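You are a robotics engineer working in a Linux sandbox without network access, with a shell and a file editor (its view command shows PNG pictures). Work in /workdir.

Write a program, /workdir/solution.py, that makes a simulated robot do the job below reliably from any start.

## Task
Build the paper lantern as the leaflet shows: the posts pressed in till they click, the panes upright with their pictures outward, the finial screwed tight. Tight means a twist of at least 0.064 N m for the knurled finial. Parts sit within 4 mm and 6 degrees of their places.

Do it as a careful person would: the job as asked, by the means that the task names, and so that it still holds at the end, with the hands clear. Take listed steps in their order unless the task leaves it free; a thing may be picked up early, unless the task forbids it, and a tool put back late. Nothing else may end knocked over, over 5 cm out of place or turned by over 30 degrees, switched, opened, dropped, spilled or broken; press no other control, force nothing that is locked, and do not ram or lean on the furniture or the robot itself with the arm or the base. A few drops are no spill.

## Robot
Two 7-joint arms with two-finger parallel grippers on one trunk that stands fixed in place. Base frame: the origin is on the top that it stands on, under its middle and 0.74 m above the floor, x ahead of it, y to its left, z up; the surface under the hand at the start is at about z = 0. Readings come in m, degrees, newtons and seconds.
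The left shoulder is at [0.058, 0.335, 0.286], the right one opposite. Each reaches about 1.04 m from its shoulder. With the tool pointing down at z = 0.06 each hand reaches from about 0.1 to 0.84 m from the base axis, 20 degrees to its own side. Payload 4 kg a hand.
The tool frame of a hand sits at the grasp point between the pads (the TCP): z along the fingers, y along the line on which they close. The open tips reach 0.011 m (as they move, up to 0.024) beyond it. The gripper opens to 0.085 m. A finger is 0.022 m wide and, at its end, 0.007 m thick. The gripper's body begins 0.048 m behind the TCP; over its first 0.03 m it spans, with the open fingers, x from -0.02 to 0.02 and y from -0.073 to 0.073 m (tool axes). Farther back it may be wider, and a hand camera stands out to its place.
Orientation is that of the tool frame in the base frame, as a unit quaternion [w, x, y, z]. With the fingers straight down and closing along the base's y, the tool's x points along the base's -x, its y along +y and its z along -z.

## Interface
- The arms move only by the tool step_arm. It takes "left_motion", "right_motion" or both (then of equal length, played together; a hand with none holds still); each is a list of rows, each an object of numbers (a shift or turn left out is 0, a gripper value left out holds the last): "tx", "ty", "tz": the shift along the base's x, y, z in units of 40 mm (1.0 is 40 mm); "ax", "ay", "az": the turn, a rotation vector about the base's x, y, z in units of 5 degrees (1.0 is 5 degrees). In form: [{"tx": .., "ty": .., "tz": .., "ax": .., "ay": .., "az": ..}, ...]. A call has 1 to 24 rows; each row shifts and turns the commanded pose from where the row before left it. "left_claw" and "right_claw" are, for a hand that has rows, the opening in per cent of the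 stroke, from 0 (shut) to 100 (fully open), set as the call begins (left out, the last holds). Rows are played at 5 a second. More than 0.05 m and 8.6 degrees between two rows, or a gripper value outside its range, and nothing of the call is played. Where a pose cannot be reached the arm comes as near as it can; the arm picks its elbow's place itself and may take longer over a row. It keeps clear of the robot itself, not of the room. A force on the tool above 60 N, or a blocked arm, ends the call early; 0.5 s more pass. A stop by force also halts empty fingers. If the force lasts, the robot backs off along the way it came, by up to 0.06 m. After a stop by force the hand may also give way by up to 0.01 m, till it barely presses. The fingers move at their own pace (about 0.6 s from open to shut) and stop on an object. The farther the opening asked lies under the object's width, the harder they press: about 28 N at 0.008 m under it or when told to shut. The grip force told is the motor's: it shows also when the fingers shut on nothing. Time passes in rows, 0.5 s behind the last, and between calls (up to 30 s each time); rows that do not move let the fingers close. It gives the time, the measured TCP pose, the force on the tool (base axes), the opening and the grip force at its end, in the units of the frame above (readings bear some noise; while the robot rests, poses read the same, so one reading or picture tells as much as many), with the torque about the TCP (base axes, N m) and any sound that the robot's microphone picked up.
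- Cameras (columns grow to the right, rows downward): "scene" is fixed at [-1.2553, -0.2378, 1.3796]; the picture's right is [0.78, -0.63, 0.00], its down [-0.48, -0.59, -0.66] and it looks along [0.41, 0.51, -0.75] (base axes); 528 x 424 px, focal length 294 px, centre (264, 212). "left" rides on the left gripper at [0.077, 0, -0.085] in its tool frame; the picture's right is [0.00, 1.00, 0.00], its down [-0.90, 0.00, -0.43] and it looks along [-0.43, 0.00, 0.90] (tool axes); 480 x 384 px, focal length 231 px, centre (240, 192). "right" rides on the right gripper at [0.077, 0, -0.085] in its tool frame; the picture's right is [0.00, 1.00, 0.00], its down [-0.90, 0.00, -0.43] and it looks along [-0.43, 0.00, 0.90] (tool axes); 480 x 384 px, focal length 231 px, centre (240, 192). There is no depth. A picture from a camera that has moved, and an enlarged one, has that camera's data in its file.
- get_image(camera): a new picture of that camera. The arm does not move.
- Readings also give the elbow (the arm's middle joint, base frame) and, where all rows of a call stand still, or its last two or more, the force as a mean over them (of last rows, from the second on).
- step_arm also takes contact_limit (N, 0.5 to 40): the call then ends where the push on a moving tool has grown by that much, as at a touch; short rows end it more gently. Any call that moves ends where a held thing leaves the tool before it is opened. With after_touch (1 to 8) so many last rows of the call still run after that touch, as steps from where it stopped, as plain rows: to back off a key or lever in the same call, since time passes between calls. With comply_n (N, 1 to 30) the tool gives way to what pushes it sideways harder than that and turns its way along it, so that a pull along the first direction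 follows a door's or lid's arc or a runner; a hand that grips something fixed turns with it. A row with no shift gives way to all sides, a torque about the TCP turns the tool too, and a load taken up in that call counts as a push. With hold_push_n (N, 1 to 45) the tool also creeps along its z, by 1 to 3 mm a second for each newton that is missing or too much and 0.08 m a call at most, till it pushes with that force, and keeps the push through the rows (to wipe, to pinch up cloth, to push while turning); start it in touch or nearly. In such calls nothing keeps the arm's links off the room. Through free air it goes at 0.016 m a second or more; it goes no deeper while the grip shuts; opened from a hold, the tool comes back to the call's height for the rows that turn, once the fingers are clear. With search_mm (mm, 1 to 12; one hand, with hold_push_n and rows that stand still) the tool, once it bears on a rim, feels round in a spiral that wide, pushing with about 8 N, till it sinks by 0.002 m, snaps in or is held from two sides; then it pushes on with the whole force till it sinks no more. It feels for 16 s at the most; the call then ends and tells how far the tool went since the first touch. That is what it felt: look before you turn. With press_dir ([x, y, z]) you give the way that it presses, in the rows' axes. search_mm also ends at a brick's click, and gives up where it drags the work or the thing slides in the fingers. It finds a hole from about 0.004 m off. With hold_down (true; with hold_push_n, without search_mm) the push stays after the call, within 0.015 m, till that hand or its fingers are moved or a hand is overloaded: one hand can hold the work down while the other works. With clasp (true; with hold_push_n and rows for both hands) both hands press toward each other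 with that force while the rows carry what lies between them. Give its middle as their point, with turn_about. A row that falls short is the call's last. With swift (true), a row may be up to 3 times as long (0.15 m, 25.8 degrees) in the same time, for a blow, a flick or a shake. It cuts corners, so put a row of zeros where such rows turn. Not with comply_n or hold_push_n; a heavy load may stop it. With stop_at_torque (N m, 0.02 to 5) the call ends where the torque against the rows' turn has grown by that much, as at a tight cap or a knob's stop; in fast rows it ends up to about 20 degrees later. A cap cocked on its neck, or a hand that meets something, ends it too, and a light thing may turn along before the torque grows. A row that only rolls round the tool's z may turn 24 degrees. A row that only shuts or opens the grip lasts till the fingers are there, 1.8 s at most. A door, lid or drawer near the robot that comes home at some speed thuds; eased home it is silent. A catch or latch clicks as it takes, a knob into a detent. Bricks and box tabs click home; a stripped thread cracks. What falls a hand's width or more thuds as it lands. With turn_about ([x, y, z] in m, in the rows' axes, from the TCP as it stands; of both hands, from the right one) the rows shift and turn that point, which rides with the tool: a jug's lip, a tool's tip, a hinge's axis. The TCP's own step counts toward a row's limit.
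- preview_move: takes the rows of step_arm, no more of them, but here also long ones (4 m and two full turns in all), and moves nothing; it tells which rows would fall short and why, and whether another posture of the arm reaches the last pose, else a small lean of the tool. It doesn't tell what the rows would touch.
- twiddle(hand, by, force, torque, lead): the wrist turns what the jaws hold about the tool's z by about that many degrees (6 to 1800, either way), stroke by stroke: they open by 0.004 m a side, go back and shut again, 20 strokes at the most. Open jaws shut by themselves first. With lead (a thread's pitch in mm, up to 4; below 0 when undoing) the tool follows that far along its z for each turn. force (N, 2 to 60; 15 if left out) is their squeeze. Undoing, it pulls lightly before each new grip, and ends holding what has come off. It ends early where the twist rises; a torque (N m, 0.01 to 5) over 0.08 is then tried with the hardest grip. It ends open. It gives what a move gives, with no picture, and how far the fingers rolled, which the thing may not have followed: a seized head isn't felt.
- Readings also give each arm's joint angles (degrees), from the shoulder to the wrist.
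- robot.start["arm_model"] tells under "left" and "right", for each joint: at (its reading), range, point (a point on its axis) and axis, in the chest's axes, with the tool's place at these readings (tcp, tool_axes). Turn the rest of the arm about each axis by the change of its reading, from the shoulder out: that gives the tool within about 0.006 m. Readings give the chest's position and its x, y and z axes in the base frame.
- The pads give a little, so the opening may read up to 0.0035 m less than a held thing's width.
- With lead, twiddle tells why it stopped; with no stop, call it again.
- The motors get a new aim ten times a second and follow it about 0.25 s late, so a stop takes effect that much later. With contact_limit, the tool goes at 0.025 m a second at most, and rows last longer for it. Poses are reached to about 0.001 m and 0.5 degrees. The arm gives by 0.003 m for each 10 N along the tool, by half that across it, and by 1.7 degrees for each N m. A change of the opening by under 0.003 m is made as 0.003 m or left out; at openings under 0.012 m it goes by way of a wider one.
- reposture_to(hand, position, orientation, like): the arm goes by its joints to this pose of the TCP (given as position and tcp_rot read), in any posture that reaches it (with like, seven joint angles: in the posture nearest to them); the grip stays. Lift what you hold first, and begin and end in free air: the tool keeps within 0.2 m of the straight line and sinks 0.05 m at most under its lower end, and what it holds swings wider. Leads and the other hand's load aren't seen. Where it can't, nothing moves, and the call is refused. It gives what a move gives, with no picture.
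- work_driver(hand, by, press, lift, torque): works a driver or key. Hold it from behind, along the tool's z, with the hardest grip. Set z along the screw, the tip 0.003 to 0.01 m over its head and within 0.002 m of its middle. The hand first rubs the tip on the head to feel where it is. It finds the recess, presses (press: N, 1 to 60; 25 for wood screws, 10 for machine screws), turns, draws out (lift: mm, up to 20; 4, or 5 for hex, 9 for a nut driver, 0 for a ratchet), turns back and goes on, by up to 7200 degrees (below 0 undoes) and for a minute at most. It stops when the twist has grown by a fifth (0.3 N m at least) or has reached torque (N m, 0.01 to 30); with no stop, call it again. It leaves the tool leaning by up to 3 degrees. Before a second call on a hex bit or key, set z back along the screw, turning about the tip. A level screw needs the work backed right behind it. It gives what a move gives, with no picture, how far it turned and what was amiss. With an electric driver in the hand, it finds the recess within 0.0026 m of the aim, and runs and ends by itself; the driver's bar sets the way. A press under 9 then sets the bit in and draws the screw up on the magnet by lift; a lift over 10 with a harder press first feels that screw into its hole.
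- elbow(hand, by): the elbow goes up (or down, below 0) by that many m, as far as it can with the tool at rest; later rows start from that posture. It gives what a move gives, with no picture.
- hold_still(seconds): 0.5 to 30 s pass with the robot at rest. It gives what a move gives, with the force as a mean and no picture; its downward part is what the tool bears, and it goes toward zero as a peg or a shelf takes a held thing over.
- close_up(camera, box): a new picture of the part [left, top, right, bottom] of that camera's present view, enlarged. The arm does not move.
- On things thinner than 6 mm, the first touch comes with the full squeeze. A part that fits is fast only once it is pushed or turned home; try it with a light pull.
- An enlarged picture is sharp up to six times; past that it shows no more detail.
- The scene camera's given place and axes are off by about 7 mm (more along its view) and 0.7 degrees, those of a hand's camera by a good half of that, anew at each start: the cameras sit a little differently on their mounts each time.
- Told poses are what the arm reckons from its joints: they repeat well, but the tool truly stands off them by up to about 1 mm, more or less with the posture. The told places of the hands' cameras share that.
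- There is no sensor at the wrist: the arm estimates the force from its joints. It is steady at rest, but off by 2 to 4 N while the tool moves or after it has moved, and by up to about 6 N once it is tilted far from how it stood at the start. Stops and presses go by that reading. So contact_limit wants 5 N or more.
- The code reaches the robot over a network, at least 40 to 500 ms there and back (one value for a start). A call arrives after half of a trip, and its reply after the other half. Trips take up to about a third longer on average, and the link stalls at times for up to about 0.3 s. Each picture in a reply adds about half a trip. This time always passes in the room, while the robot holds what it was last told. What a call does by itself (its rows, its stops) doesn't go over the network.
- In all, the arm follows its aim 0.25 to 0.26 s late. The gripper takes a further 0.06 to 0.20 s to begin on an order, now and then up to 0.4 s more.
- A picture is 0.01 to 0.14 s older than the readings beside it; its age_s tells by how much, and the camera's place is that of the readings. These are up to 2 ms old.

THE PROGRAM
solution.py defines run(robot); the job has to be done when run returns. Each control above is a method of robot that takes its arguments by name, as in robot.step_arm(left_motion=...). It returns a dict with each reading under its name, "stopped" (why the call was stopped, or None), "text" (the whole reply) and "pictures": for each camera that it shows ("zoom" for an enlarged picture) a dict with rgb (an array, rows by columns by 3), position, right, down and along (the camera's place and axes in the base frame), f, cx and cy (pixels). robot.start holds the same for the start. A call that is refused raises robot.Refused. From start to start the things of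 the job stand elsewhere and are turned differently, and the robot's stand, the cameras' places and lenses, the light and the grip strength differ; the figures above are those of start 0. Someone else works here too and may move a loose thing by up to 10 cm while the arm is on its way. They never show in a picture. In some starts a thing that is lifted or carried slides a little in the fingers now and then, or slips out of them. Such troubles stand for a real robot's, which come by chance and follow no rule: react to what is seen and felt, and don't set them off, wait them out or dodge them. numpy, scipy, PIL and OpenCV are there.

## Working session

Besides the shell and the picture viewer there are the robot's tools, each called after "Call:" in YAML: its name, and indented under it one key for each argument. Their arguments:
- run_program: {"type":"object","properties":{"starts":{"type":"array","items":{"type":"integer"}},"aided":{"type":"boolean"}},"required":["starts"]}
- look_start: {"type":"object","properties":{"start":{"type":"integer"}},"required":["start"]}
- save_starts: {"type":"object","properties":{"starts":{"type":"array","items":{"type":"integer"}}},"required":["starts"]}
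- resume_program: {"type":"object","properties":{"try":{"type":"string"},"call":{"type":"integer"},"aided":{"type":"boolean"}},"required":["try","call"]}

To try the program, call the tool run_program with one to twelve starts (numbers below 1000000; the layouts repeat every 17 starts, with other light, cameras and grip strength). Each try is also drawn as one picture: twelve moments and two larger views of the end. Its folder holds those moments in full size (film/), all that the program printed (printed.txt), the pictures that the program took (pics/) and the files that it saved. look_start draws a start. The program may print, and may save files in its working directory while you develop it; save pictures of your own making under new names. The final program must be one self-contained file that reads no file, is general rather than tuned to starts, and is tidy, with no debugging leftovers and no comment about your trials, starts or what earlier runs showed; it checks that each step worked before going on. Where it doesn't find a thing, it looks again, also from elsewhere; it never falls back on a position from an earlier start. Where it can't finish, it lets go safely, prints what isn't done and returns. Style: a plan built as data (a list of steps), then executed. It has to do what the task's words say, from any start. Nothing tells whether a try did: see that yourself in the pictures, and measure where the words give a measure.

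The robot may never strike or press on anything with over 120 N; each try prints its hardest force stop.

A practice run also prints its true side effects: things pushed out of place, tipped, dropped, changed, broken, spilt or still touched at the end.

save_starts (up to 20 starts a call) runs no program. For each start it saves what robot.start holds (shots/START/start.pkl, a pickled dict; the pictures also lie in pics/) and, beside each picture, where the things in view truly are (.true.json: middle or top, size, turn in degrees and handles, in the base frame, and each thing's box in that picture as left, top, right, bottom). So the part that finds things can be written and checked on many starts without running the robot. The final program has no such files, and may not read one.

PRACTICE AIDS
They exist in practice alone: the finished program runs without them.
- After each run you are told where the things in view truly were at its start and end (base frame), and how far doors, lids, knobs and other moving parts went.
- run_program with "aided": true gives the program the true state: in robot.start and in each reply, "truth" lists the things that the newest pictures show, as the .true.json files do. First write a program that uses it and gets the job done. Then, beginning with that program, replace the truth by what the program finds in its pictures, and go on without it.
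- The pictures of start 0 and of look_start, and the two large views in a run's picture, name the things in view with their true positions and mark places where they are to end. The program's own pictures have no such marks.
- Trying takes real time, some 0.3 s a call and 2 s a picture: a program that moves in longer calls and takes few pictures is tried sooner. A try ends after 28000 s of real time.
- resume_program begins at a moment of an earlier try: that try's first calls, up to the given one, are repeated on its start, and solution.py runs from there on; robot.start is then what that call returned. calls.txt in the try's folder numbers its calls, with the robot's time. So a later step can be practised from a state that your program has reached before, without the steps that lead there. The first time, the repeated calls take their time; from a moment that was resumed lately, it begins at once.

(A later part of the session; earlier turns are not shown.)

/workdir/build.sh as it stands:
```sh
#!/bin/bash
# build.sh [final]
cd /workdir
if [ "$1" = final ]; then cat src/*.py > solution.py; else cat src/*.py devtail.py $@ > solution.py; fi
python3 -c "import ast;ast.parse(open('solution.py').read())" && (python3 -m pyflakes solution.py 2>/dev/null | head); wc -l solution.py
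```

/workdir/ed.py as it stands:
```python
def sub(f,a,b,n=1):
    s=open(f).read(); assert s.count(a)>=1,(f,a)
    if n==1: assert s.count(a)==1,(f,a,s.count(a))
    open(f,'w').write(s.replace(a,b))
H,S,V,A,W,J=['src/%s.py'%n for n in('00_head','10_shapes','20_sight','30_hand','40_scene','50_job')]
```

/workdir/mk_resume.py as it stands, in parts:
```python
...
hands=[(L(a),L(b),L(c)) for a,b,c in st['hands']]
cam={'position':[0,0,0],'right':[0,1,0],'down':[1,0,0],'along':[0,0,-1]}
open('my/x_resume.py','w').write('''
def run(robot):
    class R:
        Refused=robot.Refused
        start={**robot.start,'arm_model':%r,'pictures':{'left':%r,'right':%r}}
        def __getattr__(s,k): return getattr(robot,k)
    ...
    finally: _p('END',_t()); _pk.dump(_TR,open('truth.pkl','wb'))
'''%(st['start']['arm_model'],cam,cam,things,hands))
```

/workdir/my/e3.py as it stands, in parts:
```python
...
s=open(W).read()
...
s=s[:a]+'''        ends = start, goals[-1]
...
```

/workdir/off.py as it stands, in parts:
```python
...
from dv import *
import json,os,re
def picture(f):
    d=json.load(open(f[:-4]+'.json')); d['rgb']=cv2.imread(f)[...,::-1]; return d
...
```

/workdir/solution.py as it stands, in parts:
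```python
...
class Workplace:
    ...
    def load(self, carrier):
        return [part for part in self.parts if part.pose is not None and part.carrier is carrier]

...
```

```bash
cd /workdir && sed -n 1330,1365p solution.py; cat runs/059_start1042/pics/000_left.json; cat > e.py <<'EOF'
from ed import *
sub('mk_resume.py',"cam={'position':[0,0,0],'right':[0,1,0],'down':[1,0,0],'along':[0,0,-1]}","import json\ncl,cr=[json.load(open('runs/059_start1042/pics/000_%s.json'%h)) for h in('left','right')]")
sub('mk_resume.py',"'pictures':{'left':%r,'right':%r}}","'pictures':{'left':{**%r,'rgb':np.zeros((384,480,3))},'right':{**%r,'rgb':np.zeros((384,480,3))}}}")
sub('mk_resume.py',"cam,cam,things","cl,cr,things")
EOF
PYTHONPATH=. python3 e.py; python3 mk_resume.py && ./build.sh my/x_resume.py
```

```text
    def set_opening(self, opening):
        self.play([STILL] * 4, opening)

    def look(self, points=None, margin=1.15):
        """A picture: the whole one, or the enlarged part that holds the points."""
        box = None if points is None else self.frame_box(points, margin)
        if box is None:
            picture = self.rig.robot.get_image(camera=self.name)["pictures"][self.name]
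        else:
            picture = self.rig.robot.close_up(camera=self.name, box=box)["pictures"]["zoom"]
        self.pose = told_camera(picture) @ inverse(self.mount)
        view = View(picture, self.lens, self.rig.body(), self.table_tint)
        self.table_tint = view.table_tint
        return view

    def frame_box(self, points, margin):
        """The part of the picture that holds the points; None where that is all of it."""
        whole = self.rig.robot.start["pictures"][self.name]
        size = np.array(whole["rgb"].shape[1::-1], float)
        local = apply(inverse(self.pose @ self.camera), points)
        flat = local[:, :2] / np.maximum(local[:, 2:], 0.02)
        pixels = flat * whole["f"] + [whole["cx"], whole["cy"]]
        low, high = np.clip(pixels.min(0), 0, size), np.clip(pixels.max(0), 0, size)
        width = 10 * math.ceil(max(margin * ((high - low) / size).max(), 1 / 6) * size[0] / 10)
        if width >= size[0]:
            return None
        extent = size * width / size[0]
        corner = np.round(np.clip((low + high - extent) / 2, 0, size - extent))
        return [round(v) for v in (*corner, *(corner + extent))]

    def viewpoint(self, target, distance, heading, lean):
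        """The tool pose from which the camera sees the target in its middle."""
        axes = pointing_down(heading, lean)
        return shift(*(target - apply(axes @ self.camera, [0, 0, distance]))) @ axes


{"position": [0.4595, 0.0855, 0.406], "right": [-0.0015, 1.0, -0.0018], "down": [0.9018, 0.0021, 0.4322], "along": [0.4322, -0.0011, -0.9018], "f": 231.3, "cx": 240.0, "cy": 192.0, "age_s": 0.075}2881 solution.py
```

Call:
resume_program:
  try: "059_start1042"
  call: 196
  aided: true

```text
start 1042: the program ran to its end; ended at 623 s after 214 calls; force stops 0; side effects: none; picture: runs/062_start1042/film.png
truly, at the start (base frame, m): battery tea light middle [0.253, -0.354, 0.019], turned -79.0 degrees; tree pane middle [0.186, 0.202, 0.058], turned -101.0 degrees; moon pane middle [0.208, 0.316, 0.058], turned -101.0 degrees; house pane middle [0.265, 0.187, 0.058], turned -101.0 degrees; lantern roof middle [0.417, -0.19, 0.029], turned 179.0 degrees; grooved post middle [0.25, -0.196, 0.069], turned -122.0 degrees; grooved post middle [0.301, -0.228, 0.069], turned -122.0 degrees; grooved post middle [0.218, -0.247, 0.069], turned -122.0 degrees; grooved post middle [0.269, -0.279, 0.069], turned -122.0 degrees; leaflet middle [0.593, -0.025, 0.133], turned -90.0 degrees; post rack middle [0.26, -0.237, 0.011], turned -122.0 degrees; folded pink t-shirt middle [0.539, 0.335, 0.031], turned 91.0 degrees; lantern base middle [0.3, 0.0, 0.013], turned -90.0 degrees; folded pink t-shirt middle [0.54, 0.343, 0.01], turned 89.0 degrees
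truly, at the end (base frame, m): battery tea light middle [0.253, -0.354, 0.019], turned -79.0 degrees; star pane middle [0.281, 0.302, 0.058], turned -101.0 degrees; tree pane middle [0.186, 0.202, 0.058], turned -101.0 degrees; moon pane middle [0.208, 0.316, 0.058], turned -101.0 degrees; house pane middle [0.265, 0.187, 0.058], turned -101.0 degrees; lantern roof middle [0.407, -0.149, 0.029], turned 179.0 degrees; grooved post middle [0.255, -0.045, 0.073], turned -90.0 degrees; grooved post middle [0.345, 0.045, 0.073], turned -90.0 degrees; grooved post middle [0.345, -0.045, 0.073], turned 92.0 degrees; grooved post middle [0.255, 0.045, 0.073], turned -179.0 degrees; lantern base middle [0.3, 0.0, 0.013], turned -90.0 degrees; post rack middle [0.259, -0.238, 0.011], turned -123.0 degrees; leaflet middle [0.593, -0.025, 0.133], turned -90.0 degrees; pane rack middle [0.233, 0.252, 0.011], turned -101.0 degrees
pressing in post 2: the post is not seen in its place
```

```bash
cd /workdir && grep -v "^      #" runs/062_start1042/log.txt | cut -c1-200 | head -50
```

```text
STEP pressing in post 2 t344 call 16
   fit001 t359 post 0.24 (348.4 -44.4 14.0|y2.1 t0.7) base 0.84  post 0.92  | base[0.3,-0.9,-0.4,0,0,0] View[0.5,-0.7,0.1,-0.1,0,0] post[3.3,1.0,-1.2,-0.1,-0.7,2.1] cpu0.2
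   search base (299.8 0.5 0.0|y0.0 t0.0) 0.72
   fit002 t373 base 0.89 (300.1 0.7 -0.4|y0.0 t0.0) | base[0.3,0.2,-0.4,0,0,0] cpu0.1
   fit003 t380 post 0.21 (345.5 -44.6 13.4|y-0.5 t3.0) base 0.78  post 0.70  | base[0.5,-0.1,-0.4,0.1,-0.1,0] View[0.7,0.5,0.3,0,0,0.1] post[-0.1,-0.3,-0.8,2.5,1.6,-0.6] cpu0.2
   TROUBLE t380 the post is not seen in its place
   fit004 t388 post rack 0.86 (260.1 -237.2 -0.7|y57.7 t0.0) | post [1.0,0.6,-0.3,0,0,-0.2] cpu0.0
   fit005 t388 post 0.17 (301.3 -230.4 9.6|y56.3 t1.2) post 0.94  post 0.94  | post[-2.2,-1.2,0.3,-0.4,1.1,-1.4] post[-0.2,0.3,0.7,0,-0.1,-0.6] post[0.1,0.8,0.8,0.2,-0.2,-0.1] cpu0.1
   track006 t395 post 0.64 (351.3 -85.7 19.3|y107.5 t62.6) [350. -33.  46.] r0.22 views 2 call 59 cpu1.5 true [([0.342, -0.028, 0.035], 90)]
   track007 t412 post 0.89 (357.3 -84.2 35.1|y44.0 t89.7) [342. -27.  35.] r0.10 views 3 call 71 cpu2.7 true [([0.342, -0.028, 0.035], 90)]
   TROUBLE t412 no hand can take the post where it is
  > hand_round post t412
   grasp post left pick (344.4 -36.0 53.4|y-75.2 t179.4) strain 0.00 place (344.4 -36.0 153.4|y-75.2 t179.4) strain 0.00 cpu0.1
   fit008 t437 post 0.89 (356.8 -85.7 34.3|y88.3 t88.7) | post[-0.3,-1.4,0.1,0.9,0.4,-0.2] cpu0.0
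   home_in [-0.4 -1.1  0.3] -> [ 0.1 -0.   0.2] ang 0.05
   fit009 t442 post 0.86 (356.5 -85.5 33.8|y96.4 t87.6) | post[-0.2,0.1,0.7,1.1,0.3,0] cpu0.0
  > present left t446
   fit010 t462 post 0.79 (419.2 43.7 238.7|y-90.1 t47.8) | post[1.0,-0.2,1.8,-0.3,2.7,-0.2] cpu0.1
   fit011 t462 post 0.49 (419.0 56.2 233.6|y-92.0 t49.2) | post[1.6,-0.7,-2.0,1.0,4.1,0] cpu0.1
   fit012 t462 post 0.51 (419.3 42.5 248.0|y-89.8 t51.7) | post[5.9,-0.4,0,-0.4,6.5,0.1] cpu0.1
   grasp post right pick (419.7 -43.0 326.4|y90.0 t147.2) strain 0.00 place (345.1 -37.5 136.7|y90.0 t165.0) strain 0.00 cpu0.8
   grasp post right pick (419.7 -43.0 326.4|y90.0 t147.2) strain 0.00 place (351.9 -44.2 136.7|y0.0 t165.0) strain 0.00 cpu1.3
   fit013 t473 post 0.89 (419.3 44.2 241.7|y-90.7 t48.4) | post[-1.9,0.1,-1.6,0.4,0.7,-0.1] cpu0.0
   home_in [-0.3 -0.7  1.2] -> [-0.2 -0.1 -0.8] ang 0.17
   fit014 t478 post 0.90 (419.8 44.0 241.3|y-90.7 t48.2) | post[0.1,0.5,-0.1,0,-0.3,0.1] cpu0.0
   fit015 t493 base 0.80 (301.0 0.9 -0.4|y0.3 t0.0) post 0.86  | base[0.9,0.1,0,0,0,0.3] cpu0.0
   meas016 t504 post 0.79 (342.8 -43.7 40.0|y-179.8 t1.7) 0.00/0.79/0.78/0.81/0.52/0.57 inhand [-1.4, 0.1, 1.5] [-0.0, -1.7, -0.0] base (300.7 0.4 0.4|y-0.1 t0.2) views 2
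   home_in [-0.1 -0.2  0.3] -> [-0.1 -0.2  0.3] ang 0.36
   fit017 t516 post 0.84 (346.1 -44.8 16.5|y2.0 t0.3) base 0.90  post 0.86  | base[0.2,0.1,0,0.1,0,0.1] View[-0.2,0.2,-0.3,-0.1,-0.1,0] post[0.2,-0.2,1.2,-0.2,-0.2,2.0] cpu0.2
STEP pressing in post 3 t527 call 151
   grasp post right pick (272.6 -273.3 133.1|y57.1 t165.1) strain 0.08 place (262.4 44.9 137.7|y0.1 t165.1) strain 0.00 cpu1.2
   fit018 t534 post 0.92 (269.6 -278.0 10.2|y57.6 t0.8) | post[0.1,-0.1,0.3,0,-0.7,0.5] cpu0.0
   home_in [-0.1 -0.1  0.7] -> [-0.1 -0.1  0.7] ang 0.30
   fit019 t538 post 0.90 (269.5 -277.9 10.8|y57.4 t1.1) | post[-0.3,0.1,0.6,0,-0.3,-0.2] cpu0.0
   fit020 t547 base 0.93 (301.3 -0.0 0.4|y-0.2 t0.3) post 0.60  post 0.81  | base[0.3,-0.5,0,0,0,-0.2] cpu0.1
   meas021 t558 post 0.87 (253.9 45.0 42.4|y-0.9 t0.6) 0.00/0.92/0.90/0.91/0.62/0.65 inhand [-2.1, 0.4, -1.2] [-0.1, -0.7, 0.3] base (300.6 0.0 0.6|y0.3 t0.3) views 2
   home_in [-0.1  0.  -0.3] -> [-0.1  0.  -0.3] ang 0.26
STEP pressing in post 4 t570 call 180
   grasp post left pick (250.3 -196.1 134.1|y-122.3 t179.7) strain 0.00 place (255.3 -45.8 138.2|y-89.7 t179.7) strain 0.00 cpu0.9
   fit022 t584 post 0.90 (249.4 -197.6 10.2|y57.1 t0.6) | post[-1.5,-0.3,0.1,-0.2,0.9,-0.6] cpu0.0
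   home_in [ 0.1 -1.1  0.5] -> [-0.   0.1 -0.1] ang 0.39
   fit023 t590 post 0.90 (249.4 -197.5 10.6|y57.7 t0.8) | post[0.3,0.1,0.3,-0.1,0.2,0.6] cpu0.0
   fit024 t597 base 0.86 (300.2 -0.6 0.6|y0.1 t0.3) post 0.92  post 0.87  post 0.00  | base[-0.4,-0.7,0,0,0,-0.2] cpu0.1
   meas025 t608 post 0.85 (256.5 -45.1 42.0|y90.3 t1.1) 0.00/0.85/0.83/0.85/0.60/0.63 inhand [-0.2, -0.4, -1.3] [0.6, -0.3, 0.0] base (299.8 -0.5 0.2|y-0.0 t0.2) views 2
   home_in [1.1 0.4 0.9] -> [ 0.  -0.3  0. ] ang 0.27
END t623
```

```bash
cd /workdir && ./build.sh final && awk 'length>100' solution.py | wc -l; grep -n "open(\|pickle\|truth\|_p(\|TODO\|debug" solution.py; cp solution.py my/final_063.py; rm -rf my/src_063; cp -r src my/src_063; sed -n 1,40p solution.py
```

```text
2749 solution.py
0
"""Builds the paper lantern: posts, tea light, panes, roof and finial.

The hand cameras find every part by its colour and outline and measure it again in the
fingers. The job is a list of steps; each step is checked before the next one begins.
Lengths are in metres, angles in degrees, poses are 4 x 4 matrices in the base frame.
"""
import collections
import contextlib
import dataclasses
import functools
import heapq
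import itertools
import math

import cv2
import numpy as np
from scipy.ndimage import gaussian_filter, map_coordinates
from scipy.spatial import ConvexHull
from scipy.spatial.transform import Rotation
from scipy.special import expit

MM = 0.001
UP = np.array([0.0, 0.0, 1.0])
WORK_CENTRE, WORK_RADIUS = np.array([0.3, 0.0, 0.0]), 0.58
STROKE, LONG_STEP = 0.085, 0.048
STILL = {"tx": 0.0}


class Trouble(Exception):
    """An action did not turn out as it should."""


class NoGrasp(Trouble):
    """No hand can take a part from where it is to where it should go."""


# ---------------------------------------------------------------- poses

def shift(x=0.0, y=0.0, z=0.0):
    pose = np.eye(4)
```

Call:
run_program:
  starts: [1048,1049,1050,1051,1052,1053,1054,1055,1056,1057,1058,1059]

```text
start 1048: the program ran to its end; ended at 1109 s after 570 calls; force stops 0; side effects: none; picture: runs/063_start1048/film.png
truly, at the start (base frame, m): battery tea light middle [0.195, 0.117, 0.019], turned -164.0 degrees; star pane middle [0.27, 0.354, 0.058], turned -67.0 degrees; tree pane middle [0.247, 0.219, 0.058], turned -67.0 degrees; house pane middle [0.321, 0.25, 0.058], turned -67.0 degrees; lantern roof middle [0.411, -0.245, 0.029], turned -162.0 degrees; grooved post middle [0.162, -0.122, 0.069], turned -78.0 degrees; grooved post middle [0.221, -0.11, 0.069], turned -78.0 degrees; grooved post middle [0.175, -0.181, 0.069], turned -78.0 degrees; grooved post middle [0.234, -0.168, 0.069], turned -78.0 degrees; knurled finial middle [0.436, 0.02, 0.012], turned -177.0 degrees; folded pink t-shirt middle [0.539, 0.335, 0.031], turned 91.0 degrees; folded pink t-shirt middle [0.54, 0.344, 0.01], turned 89.0 degrees; leaflet middle [0.604, -0.02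, 0.133], turned -90.0 degrees; lantern base middle [0.3, 0.0, 0.013], turned -90.0 degrees; pane rack middle [0.259, 0.287, 0.011], turned -67.0 degrees; post rack middle [0.198, -0.145, 0.011], turned -78.0 degrees
truly, at the end (base frame, m): battery tea light middle [0.3, 0.001, 0.039], turned 107.0 degrees; star pane middle [0.255, 0.0, 0.078], turned -90.0 degrees; tree pane middle [0.301, -0.045, 0.078], turned 0.0 degrees; moon pane middle [0.301, 0.045, 0.078], turned -180.0 degrees; house pane middle [0.345, 0.001, 0.078], turned 90.0 degrees; lantern roof middle [0.3, -0.001, 0.153], turned -180.0 degrees; grooved post middle [0.255, 0.045, 0.073], turned -90.0 degrees; grooved post middle [0.255, -0.045, 0.073], turned -90.0 degrees; grooved post middle [0.345, -0.045, 0.073], turned -90.0 degrees; grooved post middle [0.345, 0.045, 0.073], turned -90.0 degrees; knurled finial middle [0.3, -0.001, 0.188], turned -87.0 degrees; teal pen cap middle [0.501, -0.674, 0.036], turned 90.0 degrees; pink t-shirt middle [0.528, 0.684, 0.03], its own corners (two of the hem, then the upper outer ends) [[0.563, 0.672, 0.002], [0.554, 0.614, 0.002], [0.573, 0.651, 0.023], [0.494, 0.683, 0.002]], the middle of its top edge [0.496, 0.62, 0.002], 21% lying open
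The lantern is built.

start 1049: the program ran to its end; ended at 1204 s after 555 calls; force stops 0; side effects: none; picture: runs/063_start1049/film.png
truly, at the start (base frame, m): star pane middle [0.325, 0.373, 0.058], turned -94.0 degrees; tree pane middle [0.244, 0.262, 0.058], turned -94.0 degrees; moon pane middle [0.251, 0.378, 0.058], turned -94.0 degrees; house pane middle [0.323, 0.257, 0.058], turned -94.0 degrees; lantern roof middle [0.402, -0.109, 0.029], turned -88.0 degrees; grooved post middle [0.123, -0.08, 0.069], turned -62.0 degrees; grooved post middle [0.176, -0.052, 0.069], turned -62.0 degrees; grooved post middle [0.151, -0.133, 0.069], turned -62.0 degrees; grooved post middle [0.204, -0.105, 0.069], turned -62.0 degrees; knurled finial middle [0.459, 0.114, 0.012], turned -163.0 degrees; folded pink t-shirt middle [0.539, 0.435, 0.031], turned 91.0 degrees; pane rack middle [0.285, 0.317, 0.011], turned -94.0 degrees; folded pink t-shirt middle [0.54, 0.444, 0.01], turned 89.0 degrees; lantern base middle [0.3, 0.1, 0.013], turned -90.0 degrees; leaflet middle [0.604, 0.08, 0.133], turned -90.0 degrees; post rack middle [0.163, -0.093, 0.011], turned -62.0 degrees
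truly, at the end (base frame, m): battery tea light middle [0.3, 0.101, 0.039], turned 66.0 degrees; star pane middle [0.255, 0.099, 0.078], turned -90.0 degrees; tree pane middle [0.3, 0.056, 0.078], turned 0.0 degrees; moon pane middle [0.301, 0.145, 0.078], turned -180.0 degrees; house pane middle [0.345, 0.099, 0.078], turned 90.0 degrees; lantern roof middle [0.3, 0.099, 0.153], turned -90.0 degrees; grooved post middle [0.345, 0.055, 0.073], turned -90.0 degrees; grooved post middle [0.345, 0.145, 0.073], turned -90.0 degrees; grooved post middle [0.255, 0.055, 0.073], turned -89.0 degrees; grooved post middle [0.255, 0.145, 0.073], turned -90.0 degrees; knurled finial middle [0.3, 0.099, 0.188], turned 32.0 degrees; teal pen cap middle [0.501, -0.574, 0.036], turned 90.0 degrees; leaflet middle [0.297, -0.785, 0.133], turned 90.0 degrees; folded pink t-shirt middle [0.539, 0.435, 0.031], turned 91.0 degrees; peg board middle [0.53, -0.6, 0.012], turned 90.0 degrees; brass ring middle [0.56, -0.574, 0.016], turned 90.0 degrees
The lantern is built.

start 1050: the program ran to its end; ended at 1171 s after 562 calls; force stops 0; side effects: none; picture: runs/063_start1050/film.png
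truly, at the start (base frame, m): battery tea light middle [0.37, 0.046, 0.019], turned -123.0 degrees; star pane middle [0.259, 0.411, 0.058], turned -107.0 degrees; tree pane middle [0.154, 0.321, 0.058], turned -107.0 degrees; moon pane middle [0.187, 0.432, 0.058], turned -107.0 degrees; house pane middle [0.231, 0.298, 0.058], turned -107.0 degrees; lantern roof middle [0.334, -0.174, 0.029], turned -88.0 degrees; grooved post middle [0.157, -0.019, 0.069], turned -118.0 degrees; grooved post middle [0.21, -0.047, 0.069], turned -118.0 degrees; grooved post middle [0.129, -0.072, 0.069], turned -118.0 degrees; grooved post middle [0.182, -0.1, 0.069], turned -118.0 degrees; knurled finial middle [0.379, 0.119, 0.012], turned -10.0 degrees; leaflet middle [0.554, 0.08, 0.133], turned -90.0 degrees; folded pink t-shirt middle [0.489, 0.435, 0.031], turned 91.0 degrees; folded pink t-shirt middle [0.49, 0.443, 0.01], turned 89.0 degrees; lantern base middle [0.25, 0.1, 0.013], turned -90.0 degrees; post rack middle [0.169, -0.06, 0.011], turned -118.0 degrees
truly, at the end (base frame, m): battery tea light middle [0.251, 0.1, 0.039], turned -123.0 degrees; star pane middle [0.205, 0.1, 0.078], turned -90.0 degrees; tree pane middle [0.251, 0.054, 0.078], turned 0.0 degrees; moon pane middle [0.25, 0.144, 0.078], turned -179.0 degrees; house pane middle [0.294, 0.099, 0.078], turned 91.0 degrees; lantern roof middle [0.249, 0.099, 0.153], turned -89.0 degrees; grooved post middle [0.294, 0.145, 0.073], turned -91.0 degrees; grooved post middle [0.295, 0.055, 0.073], turned -90.0 degrees; grooved post middle [0.204, 0.144, 0.073], turned -90.0 degrees; grooved post middle [0.205, 0.054, 0.073], turned -90.0 degrees; knurled finial middle [0.249, 0.099, 0.188], turned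 -162.0 degrees; teal pen cap middle [0.451, -0.574, 0.036], turned 90.0 degrees; leaflet middle [0.246, -0.785, 0.133], turned 90.0 degrees; brass ring middle [0.51, -0.574, 0.016], turned 90.0 degrees; folded pink t-shirt middle [0.489, 0.435, 0.031], turned 91.0 degrees; peg board middle [0.48, -0.6, 0.012], turned 90.0 degrees
The lantern is built.

start 1051: the program ran to its end; ended at 952 s after 516 calls; force stops 0; side effects: none; picture: runs/063_start1051/film.png
truly, at the start (base frame, m): battery tea light middle [0.186, -0.1, 0.019], turned -40.0 degrees; lantern roof middle [0.42, -0.187, 0.029], turned -89.0 degrees; grooved post middle [0.258, -0.25, 0.069], turned -95.0 degrees; grooved post middle [0.317, -0.256, 0.069], turned -95.0 degrees; grooved post middle [0.252, -0.31, 0.069], turned -95.0 degrees; grooved post middle [0.312, -0.316, 0.069], turned -95.0 degrees; leaflet middle [0.604, -0.02, 0.133], turned -90.0 degrees; post rack middle [0.285, -0.283, 0.011], turned -95.0 degrees; lantern base middle [0.3, 0.0, 0.013], turned -90.0 degrees; folded pink t-shirt middle [0.539, 0.335, 0.031], turned 91.0 degrees; folded pink t-shirt middle [0.54, 0.343, 0.01], turned 89.0 degrees
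truly, at the end (base frame, m): battery tea light middle [0.3, -0.001, 0.039], turned -40.0 degrees; star pane middle [0.255, -0.001, 0.078], turned -90.0 degrees; tree pane middle [0.3, -0.045, 0.078], turned 0.0 degrees; moon pane middle [0.301, 0.045, 0.078], turned 180.0 degrees; house pane middle [0.345, -0.001, 0.078], turned 90.0 degrees; lantern roof middle [0.3, 0.0, 0.153], turned -89.0 degrees; grooved post middle [0.255, -0.045, 0.073], turned -90.0 degrees; grooved post middle [0.345, 0.045, 0.073], turned -90.0 degrees; grooved post middle [0.255, 0.045, 0.073], turned -90.0 degrees; grooved post middle [0.345, -0.045, 0.073], turned -91.0 degrees; knurled finial middle [0.3, 0.0, 0.188], turned 161.0 degrees; teal pen cap middle [0.501, -0.674, 0.036], turned 90.0 degrees; pink t-shirt middle [0.529, 0.683, 0.03], its own corners (two of the hem, then the upper outer ends) [[0.564, 0.672, 0.002], [0.554, 0.614, 0.002], [0.573, 0.651, 0.023], [0.494, 0.683, 0.002]], the middle of its top edge [0.496, 0.62, 0.002], 21% lying open
The lantern is built.

start 1052: the program ran to its end; ended at 1187 s after 3042 calls; force stops 0; side effects: none; picture: runs/063_start1052/film.png
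truly, at the start (base frame, m): battery tea light middle [0.39, -0.076, 0.019], turned 7.0 degrees; star pane middle [0.244, 0.033, 0.058], turned -122.0 degrees; tree pane middle [0.119, -0.025, 0.058], turned -122.0 degrees; moon pane middle [0.181, 0.073, 0.058], turned -122.0 degrees; house pane middle [0.187, -0.068, 0.058], turned -122.0 degrees; lantern roof middle [0.43, -0.446, 0.029], turned -89.0 degrees; grooved post middle [0.258, -0.369, 0.069], turned -110.0 degrees; grooved post middle [0.314, -0.39, 0.069], turned -110.0 degrees; grooved post middle [0.237, -0.425, 0.069], turned -110.0 degrees; grooved post middle [0.293, -0.446, 0.069], turned -110.0 degrees; knurled finial middle [0.284, -0.596, 0.012], turned -95.0 degrees; leaflet middle [0.604, -0.22, 0.133], turned -90.0 degrees; post rack middle [0.275, -0.408, 0.011], turned -110.0 degrees; folded pink t-shirt middle [0.539, 0.135, 0.031], turned 91.0 degrees; folded pink t-shirt middle [0.54, 0.144, 0.01], turned 89.0 degrees; lantern base middle [0.3, -0.2, 0.013], turned -90.0 degrees
truly, at the end (base frame, m): battery tea light middle [0.39, -0.076, 0.019], turned 7.0 degrees; star pane middle [0.244, 0.033, 0.058], turned -122.0 degrees; tree pane middle [0.119, -0.025, 0.058], turned -122.0 degrees; moon pane middle [0.181, 0.073, 0.058], turned -122.0 degrees; house pane middle [0.187, -0.068, 0.058], turned -122.0 degrees; lantern roof middle [0.43, -0.446, 0.029], turned -89.0 degrees; grooved post middle [0.419, 0.016, 0.009], turned -90.0 degrees; grooved post middle [0.314, -0.39, 0.069], turned -110.0 degrees; grooved post middle [0.345, -0.155, 0.073], turned -90.0 degrees; grooved post middle [0.293, -0.446, 0.069], turned -110.0 degrees; pink t-shirt middle [0.529, 0.484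, 0.03], its own corners (two of the hem, then the upper outer ends) [[0.563, 0.472, 0.002], [0.554, 0.414, 0.002], [0.573, 0.451, 0.023], [0.494, 0.483, 0.002]], the middle of its top edge [0.496, 0.42, 0.002], 21% lying open; teal pen cap middle [0.501, -0.874, 0.036], turned 90.0 degrees
pressing in post 2: the post has left the fingers
pressing in post 2: there is no free spot for the post
pressing in post 2: there is no free spot for the post
pressing in post 2: there is no free spot for the post
pressing in post 2: there is no free spot for the post
pressing in post 2: there is no free spot for the post
pressing in post 2: there is no free spot for the post
pressing in post 2: there is no free spot for the post
pressing in post 2: there is no free spot for the post
pressing in post 2: there is no free spot for the post
Not done: pressing in post 2; pressing in post 3; pressing in post 4; setting in the tea light; finding the panes; sliding in the house pane; sliding in the moon pane; sliding in the tree pane; sliding in the star pane; putting on the roof; putting on the finial; screwing the finial tight; standing clear

start 1053: the program ran to its end; ended at 1081 s after 717 calls; force stops 0; side effects: none; picture: runs/063_start1053/film.png
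truly, at the start (base frame, m): battery tea light middle [0.46, 0.009, 0.019], turned 78.0 degrees; star pane middle [0.261, 0.261, 0.058], turned -87.0 degrees; tree pane middle [0.194, 0.141, 0.058], turned -87.0 degrees; moon pane middle [0.187, 0.257, 0.058], turned -87.0 degrees; house pane middle [0.274, 0.146, 0.058], turned -87.0 degrees; lantern roof middle [0.385, -0.231, 0.029], turned -109.0 degrees; grooved post middle [0.158, -0.34, 0.069], turned -58.0 degrees; grooved post middle [0.209, -0.308, 0.069], turned -58.0 degrees; grooved post middle [0.19, -0.39, 0.069], turned -58.0 degrees; leaflet middle [0.604, -0.07, 0.133], turned -90.0 degrees; lantern base middle [0.3, -0.05, 0.013], turned -90.0 degrees; folded pink t-shirt middle [0.539, 0.285, 0.031], turned 91.0 degrees; folded pink t-shirt middle [0.54, 0.294, 0.01], turned 89.0 degrees; pane rack middle [0.227, 0.201, 0.011], turned -87.0 degrees; teal pen cap middle [0.501, -0.724, 0.036], turned 90.0 degrees; brass ring middle [0.56, -0.724, 0.016], turned 90.0 degrees
truly, at the end (base frame, m): battery tea light middle [0.46, 0.009, 0.019], turned 78.0 degrees; star pane middle [0.261, 0.261, 0.058], turned -87.0 degrees; tree pane middle [0.194, 0.141, 0.058], turned -87.0 degrees; moon pane middle [0.187, 0.257, 0.058], turned -87.0 degrees; house pane middle [0.274, 0.146, 0.058], turned -87.0 degrees; lantern roof middle [0.338, -0.204, 0.029], turned -111.0 degrees; grooved post middle [0.345, -0.005, 0.073], turned -90.0 degrees; grooved post middle [0.211, -0.309, 0.069], turned -58.0 degrees; grooved post middle [0.117, -0.319, 0.009], turned -171.0 degrees; grooved post middle [0.243, -0.359, 0.069], turned -58.0 degrees; knurled finial middle [0.381, -0.469, 0.016], turned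 86.0 degrees; pink t-shirt middle [0.529, 0.634, 0.03], its own corners (two of the hem, then the upper outer ends) [[0.563, 0.622, 0.002], [0.554, 0.564, 0.002], [0.573, 0.601, 0.023], [0.494, 0.633, 0.002]], the middle of its top edge [0.496, 0.57, 0.002], 21% lying open; teal pen cap middle [0.501, -0.724, 0.036], turned 90.0 degrees
pressing in post 2: the post has left the fingers
pressing in post 2: no hand gets at the post
pressing in post 2: no hand gets at the post
pressing in post 2: no hand gets at the post
pressing in post 2: the left hand was stopped in row 5 (left hand): the arm was blocked (arm near the robot's body); the commanded pose is now the measured one
pressing in post 2: no hand gets at the post
pressing in post 2: no hand gets at the post
pressing in post 2: no hand gets at the post
pressing in post 2: no hand gets at the post
pressing in post 2: no hand gets at the post
Not done: pressing in post 2; pressing in post 3; pressing in post 4; setting in the tea light; finding the panes; sliding in the house pane; sliding in the moon pane; sliding in the tree pane; sliding in the star pane; putting on the roof; putting on the finial; screwing the finial tight; standing clear

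start 1054: the program ran to its end; ended at 1054 s after 597 calls; force stops 0; side effects: none; picture: runs/063_start1054/film.png
truly, at the start (base frame, m): battery tea light middle [0.337, 0.007, 0.019], turned 74.0 degrees; star pane middle [0.427, 0.345, 0.058], turned -157.0 degrees; tree pane middle [0.291, 0.368, 0.058], turned -157.0 degrees; moon pane middle [0.398, 0.413, 0.058], turned -157.0 degrees; house pane middle [0.323, 0.294, 0.058], turned -157.0 degrees; lantern roof middle [0.211, -0.069, 0.029], turned -117.0 degrees; grooved post middle [0.075, 0.158, 0.069], turned -120.0 degrees; grooved post middle [0.127, 0.128, 0.069], turned -120.0 degrees; grooved post middle [0.045, 0.106, 0.069], turned -120.0 degrees; grooved post middle [0.097, 0.076, 0.069], turned -120.0 degrees; knurled finial middle [0.209, -0.229, 0.012], turned 171.0 degrees; leaflet middle [0.483, -0.088, 0.133], turned -135.0 degrees; lantern base middle [0.283, 0.141, 0.013], turned -135.0 degrees; pane rack middle [0.359, 0.356, 0.011], turned -157.0 degrees; post rack middle [0.086, 0.117, 0.011], turned -120.0 degrees
truly, at the end (base frame, m): battery tea light middle [0.284, 0.142, 0.039], turned 29.0 degrees; star pane middle [0.251, 0.173, 0.078], turned -135.0 degrees; tree pane middle [0.251, 0.109, 0.078], turned -45.0 degrees; moon pane middle [0.315, 0.173, 0.078], turned 135.0 degrees; house pane middle [0.315, 0.109, 0.078], turned 45.0 degrees; lantern roof middle [0.283, 0.14, 0.153], turned -135.0 degrees; grooved post middle [0.283, 0.205, 0.073], turned -135.0 degrees; grooved post middle [0.219, 0.142, 0.073], turned -135.0 degrees; grooved post middle [0.283, 0.078, 0.073], turned -135.0 degrees; grooved post middle [0.347, 0.141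, 0.073], turned -135.0 degrees; knurled finial middle [0.283, 0.14, 0.188], turned -116.0 degrees
calibrating the right camera: the left hand does not get to where it should
The lantern is built.

start 1055: the program ran to its end; ended at 1104 s after 560 calls; force stops 0; side effects: none; picture: runs/063_start1055/film.png
truly, at the start (base frame, m): battery tea light middle [0.242, -0.278, 0.019], turned 176.0 degrees; star pane middle [0.268, 0.406, 0.058], turned -90.0 degrees; tree pane middle [0.194, 0.29, 0.058], turned -90.0 degrees; moon pane middle [0.194, 0.406, 0.058], turned -90.0 degrees; house pane middle [0.274, 0.29, 0.058], turned -90.0 degrees; lantern roof middle [0.378, -0.084, 0.029], turned -174.0 degrees; grooved post middle [0.211, -0.047, 0.069], turned -126.0 degrees; grooved post middle [0.259, -0.082, 0.069], turned -126.0 degrees; grooved post middle [0.176, -0.096, 0.069], turned -126.0 degrees; grooved post middle [0.224, -0.131, 0.069], turned -126.0 degrees; knurled finial middle [0.437, 0.181, 0.012], turned 46.0 degrees; folded pink t-shirt middle [0.539, 0.435, 0.031], turned 91.0 degrees; folded pink t-shirt middle [0.54, 0.443, 0.01], turned 89.0 degrees; leaflet middle [0.604, 0.08, 0.133], turned -90.0 degrees; lantern base middle [0.3, 0.1, 0.013], turned -90.0 degrees; post rack middle [0.218, -0.089, 0.011], turned -126.0 degrees
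truly, at the end (base frame, m): battery tea light middle [0.301, 0.1, 0.039], turned 176.0 degrees; star pane middle [0.254, 0.101, 0.078], turned -90.0 degrees; tree pane middle [0.3, 0.055, 0.078], turned 0.0 degrees; moon pane middle [0.3, 0.146, 0.078], turned -180.0 degrees; house pane middle [0.345, 0.1, 0.078], turned 90.0 degrees; lantern roof middle [0.3, 0.1, 0.153], turned -180.0 degrees; grooved post middle [0.345, 0.145, 0.073], turned -90.0 degrees; grooved post middle [0.345, 0.055, 0.073], turned -90.0 degrees; grooved post middle [0.255, 0.055, 0.073], turned -90.0 degrees; grooved post middle [0.255, 0.145, 0.073], turned -90.0 degrees; knurled finial middle [0.3, 0.1, 0.188], turned -46.0 degrees; teal pen cap middle [0.501, -0.574, 0.036], turned 90.0 degrees; leaflet middle [0.296, -0.785, 0.133], turned 90.0 degrees; peg board middle [0.53, -0.6, 0.012], turned 90.0 degrees; folded pink t-shirt middle [0.539, 0.435, 0.031], turned 91.0 degrees; brass ring middle [0.56, -0.574, 0.016], turned 90.0 degrees
The lantern is built.

start 1056: the program ran to its end; ended at 1076 s after 549 calls; force stops 0; side effects: none; picture: runs/063_start1056/film.png
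truly, at the start (base frame, m): battery tea light middle [0.421, -0.313, 0.019], turned 31.0 degrees; star pane middle [0.301, 0.34, 0.058], turned -75.0 degrees; tree pane middle [0.26, 0.208, 0.058], turned -75.0 degrees; moon pane middle [0.23, 0.32, 0.058], turned -75.0 degrees; house pane middle [0.337, 0.229, 0.058], turned -75.0 degrees; lantern roof middle [0.405, -0.2, 0.029], turned -90.0 degrees; grooved post middle [0.251, -0.236, 0.069], turned -67.0 degrees; grooved post middle [0.22, -0.315, 0.069], turned -67.0 degrees; grooved post middle [0.275, -0.291, 0.069], turned -67.0 degrees; knurled finial middle [0.43, 0.017, 0.012], turned 55.0 degrees; leaflet middle [0.604, -0.02, 0.133], turned -90.0 degrees; post rack middle [0.236, -0.275, 0.011], turned -67.0 degrees; folded pink t-shirt middle [0.539, 0.335, 0.031], turned 91.0 degrees; lantern base middle [0.3, 0.0, 0.013], turned -90.0 degrees; folded pink t-shirt middle [0.54, 0.344, 0.01], turned 89.0 degrees; teal pen cap middle [0.501, -0.674, 0.036], turned 90.0 degrees
truly, at the end (base frame, m): battery tea light middle [0.3, 0.0, 0.039], turned 30.0 degrees; star pane middle [0.255, -0.001, 0.078], turned -90.0 degrees; tree pane middle [0.299, -0.045, 0.078], turned 0.0 degrees; moon pane middle [0.3, 0.045, 0.078], turned -180.0 degrees; house pane middle [0.345, -0.001, 0.078], turned 90.0 degrees; lantern roof middle [0.3, -0.001, 0.153], turned -89.0 degrees; grooved post middle [0.345, 0.045, 0.073], turned -89.0 degrees; grooved post middle [0.255, -0.045, 0.073], turned -90.0 degrees; grooved post middle [0.345, -0.045, 0.073], turned -90.0 degrees; grooved post middle [0.254, 0.045, 0.073], turned -89.0 degrees; knurled finial middle [0.3, -0.001, 0.188], turned -144.0 degrees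; teal pen cap middle [0.501, -0.674, 0.036], turned 90.0 degrees; pink t-shirt middle [0.528, 0.684, 0.03], its own corners (two of the hem, then the upper outer ends) [[0.563, 0.672, 0.002], [0.554, 0.614, 0.002], [0.573, 0.651, 0.023], [0.494, 0.683, 0.002]], the middle of its top edge [0.496, 0.62, 0.002], 21% lying open
The lantern is built.

start 1057: the program ran to its end; ended at 1285 s after 700 calls; force stops 0; side effects: none; picture: runs/063_start1057/film.png
truly, at the start (base frame, m): battery tea light middle [0.123, 0.056, 0.019], turned -147.0 degrees; star pane middle [0.365, 0.336, 0.058], turned -94.0 degrees; tree pane middle [0.284, 0.225, 0.058], turned -94.0 degrees; moon pane middle [0.291, 0.341, 0.058], turned -94.0 degrees; house pane middle [0.364, 0.22, 0.058], turned -94.0 degrees; lantern roof middle [0.366, -0.213, 0.029], turned -105.0 degrees; grooved post middle [0.177, -0.227, 0.069], turned -103.0 degrees; grooved post middle [0.235, -0.241, 0.069], turned -103.0 degrees; grooved post middle [0.163, -0.286, 0.069], turned -103.0 degrees; grooved post middle [0.222, -0.299, 0.069], turned -103.0 degrees; knurled finial middle [0.407, -0.074, 0.012], turned -117.0 degrees; leaflet middle [0.604, -0.02, 0.133], turned -90.0 degrees; lantern base middle [0.3, 0.0, 0.013], turned -90.0 degrees; post rack middle [0.199, -0.263, 0.011], turned -103.0 degrees; pane rack middle [0.324, 0.28, 0.011], turned -94.0 degrees; folded pink t-shirt middle [0.539, 0.335, 0.031], turned 91.0 degrees
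truly, at the end (base frame, m): battery tea light middle [0.299, 0.001, 0.039], turned 119.0 degrees; star pane middle [0.255, 0.0, 0.078], turned -91.0 degrees; tree pane middle [0.3, -0.045, 0.078], turned -1.0 degrees; moon pane middle [0.301, 0.046, 0.078], turned 179.0 degrees; house pane middle [0.344, 0.0, 0.078], turned 89.0 degrees; lantern roof middle [0.3, 0.001, 0.153], turned -90.0 degrees; grooved post middle [0.254, -0.044, 0.073], turned -90.0 degrees; grooved post middle [0.255, 0.046, 0.073], turned -90.0 degrees; grooved post middle [0.345, 0.045, 0.073], turned -90.0 degrees; grooved post middle [0.344, -0.045, 0.073], turned -91.0 degrees; knurled finial middle [0.3, 0.001, 0.188], turned -10.0 degrees; teal pen cap middle [0.501, -0.674, 0.036], turned 90.0 degrees; pink t-shirt middle [0.528, 0.684, 0.03], its own corners (two of the hem, then the upper outer ends) [[0.563, 0.672, 0.002], [0.554, 0.614, 0.002], [0.573, 0.651, 0.023], [0.494, 0.683, 0.002]], the middle of its top edge [0.496, 0.62, 0.002], 21% lying open
standing the finial up: the finial has left the fingers
standing the finial up: the finial has left the fingers
pressing in post 1: the post has left the fingers
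pressing in post 1: the post has left the fingers
pressing in post 4: the post has left the fingers
The lantern is built.

start 1058: the program ran to its end; ended at 1034 s after 548 calls; force stops 0; side effects: none; picture: runs/063_start1058/film.png
truly, at the start (base frame, m): battery tea light middle [0.424, -0.031, 0.019], turned 100.0 degrees; star pane middle [0.246, 0.296, 0.058], turned -85.0 degrees; tree pane middle [0.182, 0.174, 0.058], turned -85.0 degrees; moon pane middle [0.172, 0.289, 0.058], turned -85.0 degrees; house pane middle [0.262, 0.181, 0.058], turned -85.0 degrees; lantern roof middle [0.414, -0.256, 0.029], turned -87.0 degrees; grooved post middle [0.239, -0.281, 0.069], turned -83.0 degrees; grooved post middle [0.299, -0.274, 0.069], turned -83.0 degrees; grooved post middle [0.246, -0.34, 0.069], turned -83.0 degrees; grooved post middle [0.306, -0.333, 0.069], turned -83.0 degrees; leaflet middle [0.604, -0.02, 0.133], turned -90.0 degrees; folded pink t-shirt middle [0.539, 0.335, 0.031], turned 91.0 degrees; post rack middle [0.272, -0.307, 0.011], turned -83.0 degrees; folded pink t-shirt middle [0.54, 0.344, 0.01], turned 89.0 degrees; lantern base middle [0.3, 0.0, 0.013], turned -90.0 degrees; teal pen cap middle [0.501, -0.674, 0.036], turned 90.0 degrees
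truly, at the end (base frame, m): battery tea light middle [0.301, 0.0, 0.039], turned 100.0 degrees; star pane middle [0.255, 0.001, 0.078], turned -90.0 degrees; tree pane middle [0.3, -0.044, 0.078], turned 0.0 degrees; moon pane middle [0.299, 0.046, 0.078], turned -180.0 degrees; house pane middle [0.344, 0.0, 0.078], turned 90.0 degrees; lantern roof middle [0.299, 0.0, 0.153], turned -90.0 degrees; grooved post middle [0.345, -0.045, 0.073], turned -90.0 degrees; grooved post middle [0.345, 0.045, 0.073], turned -90.0 degrees; grooved post middle [0.255, -0.045, 0.073], turned -89.0 degrees; grooved post middle [0.255, 0.045, 0.073], turned -90.0 degrees; teal pen cap middle [0.501, -0.674, 0.036], turned 90.0 degrees; pink t-shirt middle [0.528, 0.684, 0.03], its own corners (two of the hem, then the upper outer ends) [[0.563, 0.672, 0.002], [0.554, 0.614, 0.002], [0.573, 0.651, 0.023], [0.494, 0.683, 0.002]], the middle of its top edge [0.496, 0.62, 0.002], 21% lying open
The lantern is built.

start 1059: the program ran to its end; ended at 1014 s after 570 calls; force stops 0; side effects: none; picture: runs/063_start1059/film.png
truly, at the start (base frame, m): battery tea light middle [0.253, -0.354, 0.019], turned -79.0 degrees; tree pane middle [0.186, 0.202, 0.058], turned -101.0 degrees; house pane middle [0.265, 0.187, 0.058], turned -101.0 degrees; lantern roof middle [0.417, -0.19, 0.029], turned 179.0 degrees; grooved post middle [0.25, -0.196, 0.069], turned -122.0 degrees; grooved post middle [0.301, -0.228, 0.069], turned -122.0 degrees; grooved post middle [0.218, -0.247, 0.069], turned -122.0 degrees; grooved post middle [0.269, -0.279, 0.069], turned -122.0 degrees; leaflet middle [0.593, -0.025, 0.133], turned -90.0 degrees; post rack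 middle [0.26, -0.237, 0.011], turned -122.0 degrees; lantern base middle [0.3, 0.0, 0.013], turned -90.0 degrees; folded pink t-shirt middle [0.539, 0.335, 0.031], turned 91.0 degrees
truly, at the end (base frame, m): battery tea light middle [0.301, 0.0, 0.039], turned -50.0 degrees; star pane middle [0.256, 0.001, 0.078], turned -90.0 degrees; tree pane middle [0.299, -0.045, 0.078], turned 0.0 degrees; moon pane middle [0.301, 0.046, 0.078], turned 180.0 degrees; house pane middle [0.344, 0.0, 0.078], turned 90.0 degrees; lantern roof middle [0.3, 0.0, 0.153], turned -179.0 degrees; grooved post middle [0.255, 0.045, 0.073], turned -90.0 degrees; grooved post middle [0.345, 0.045, 0.073], turned -90.0 degrees; grooved post middle [0.345, -0.045, 0.073], turned -90.0 degrees; grooved post middle [0.255, -0.045, 0.073], turned -90.0 degrees; teal pen cap middle [0.501, -0.674, 0.036], turned 90.0 degrees
The lantern is built.
```

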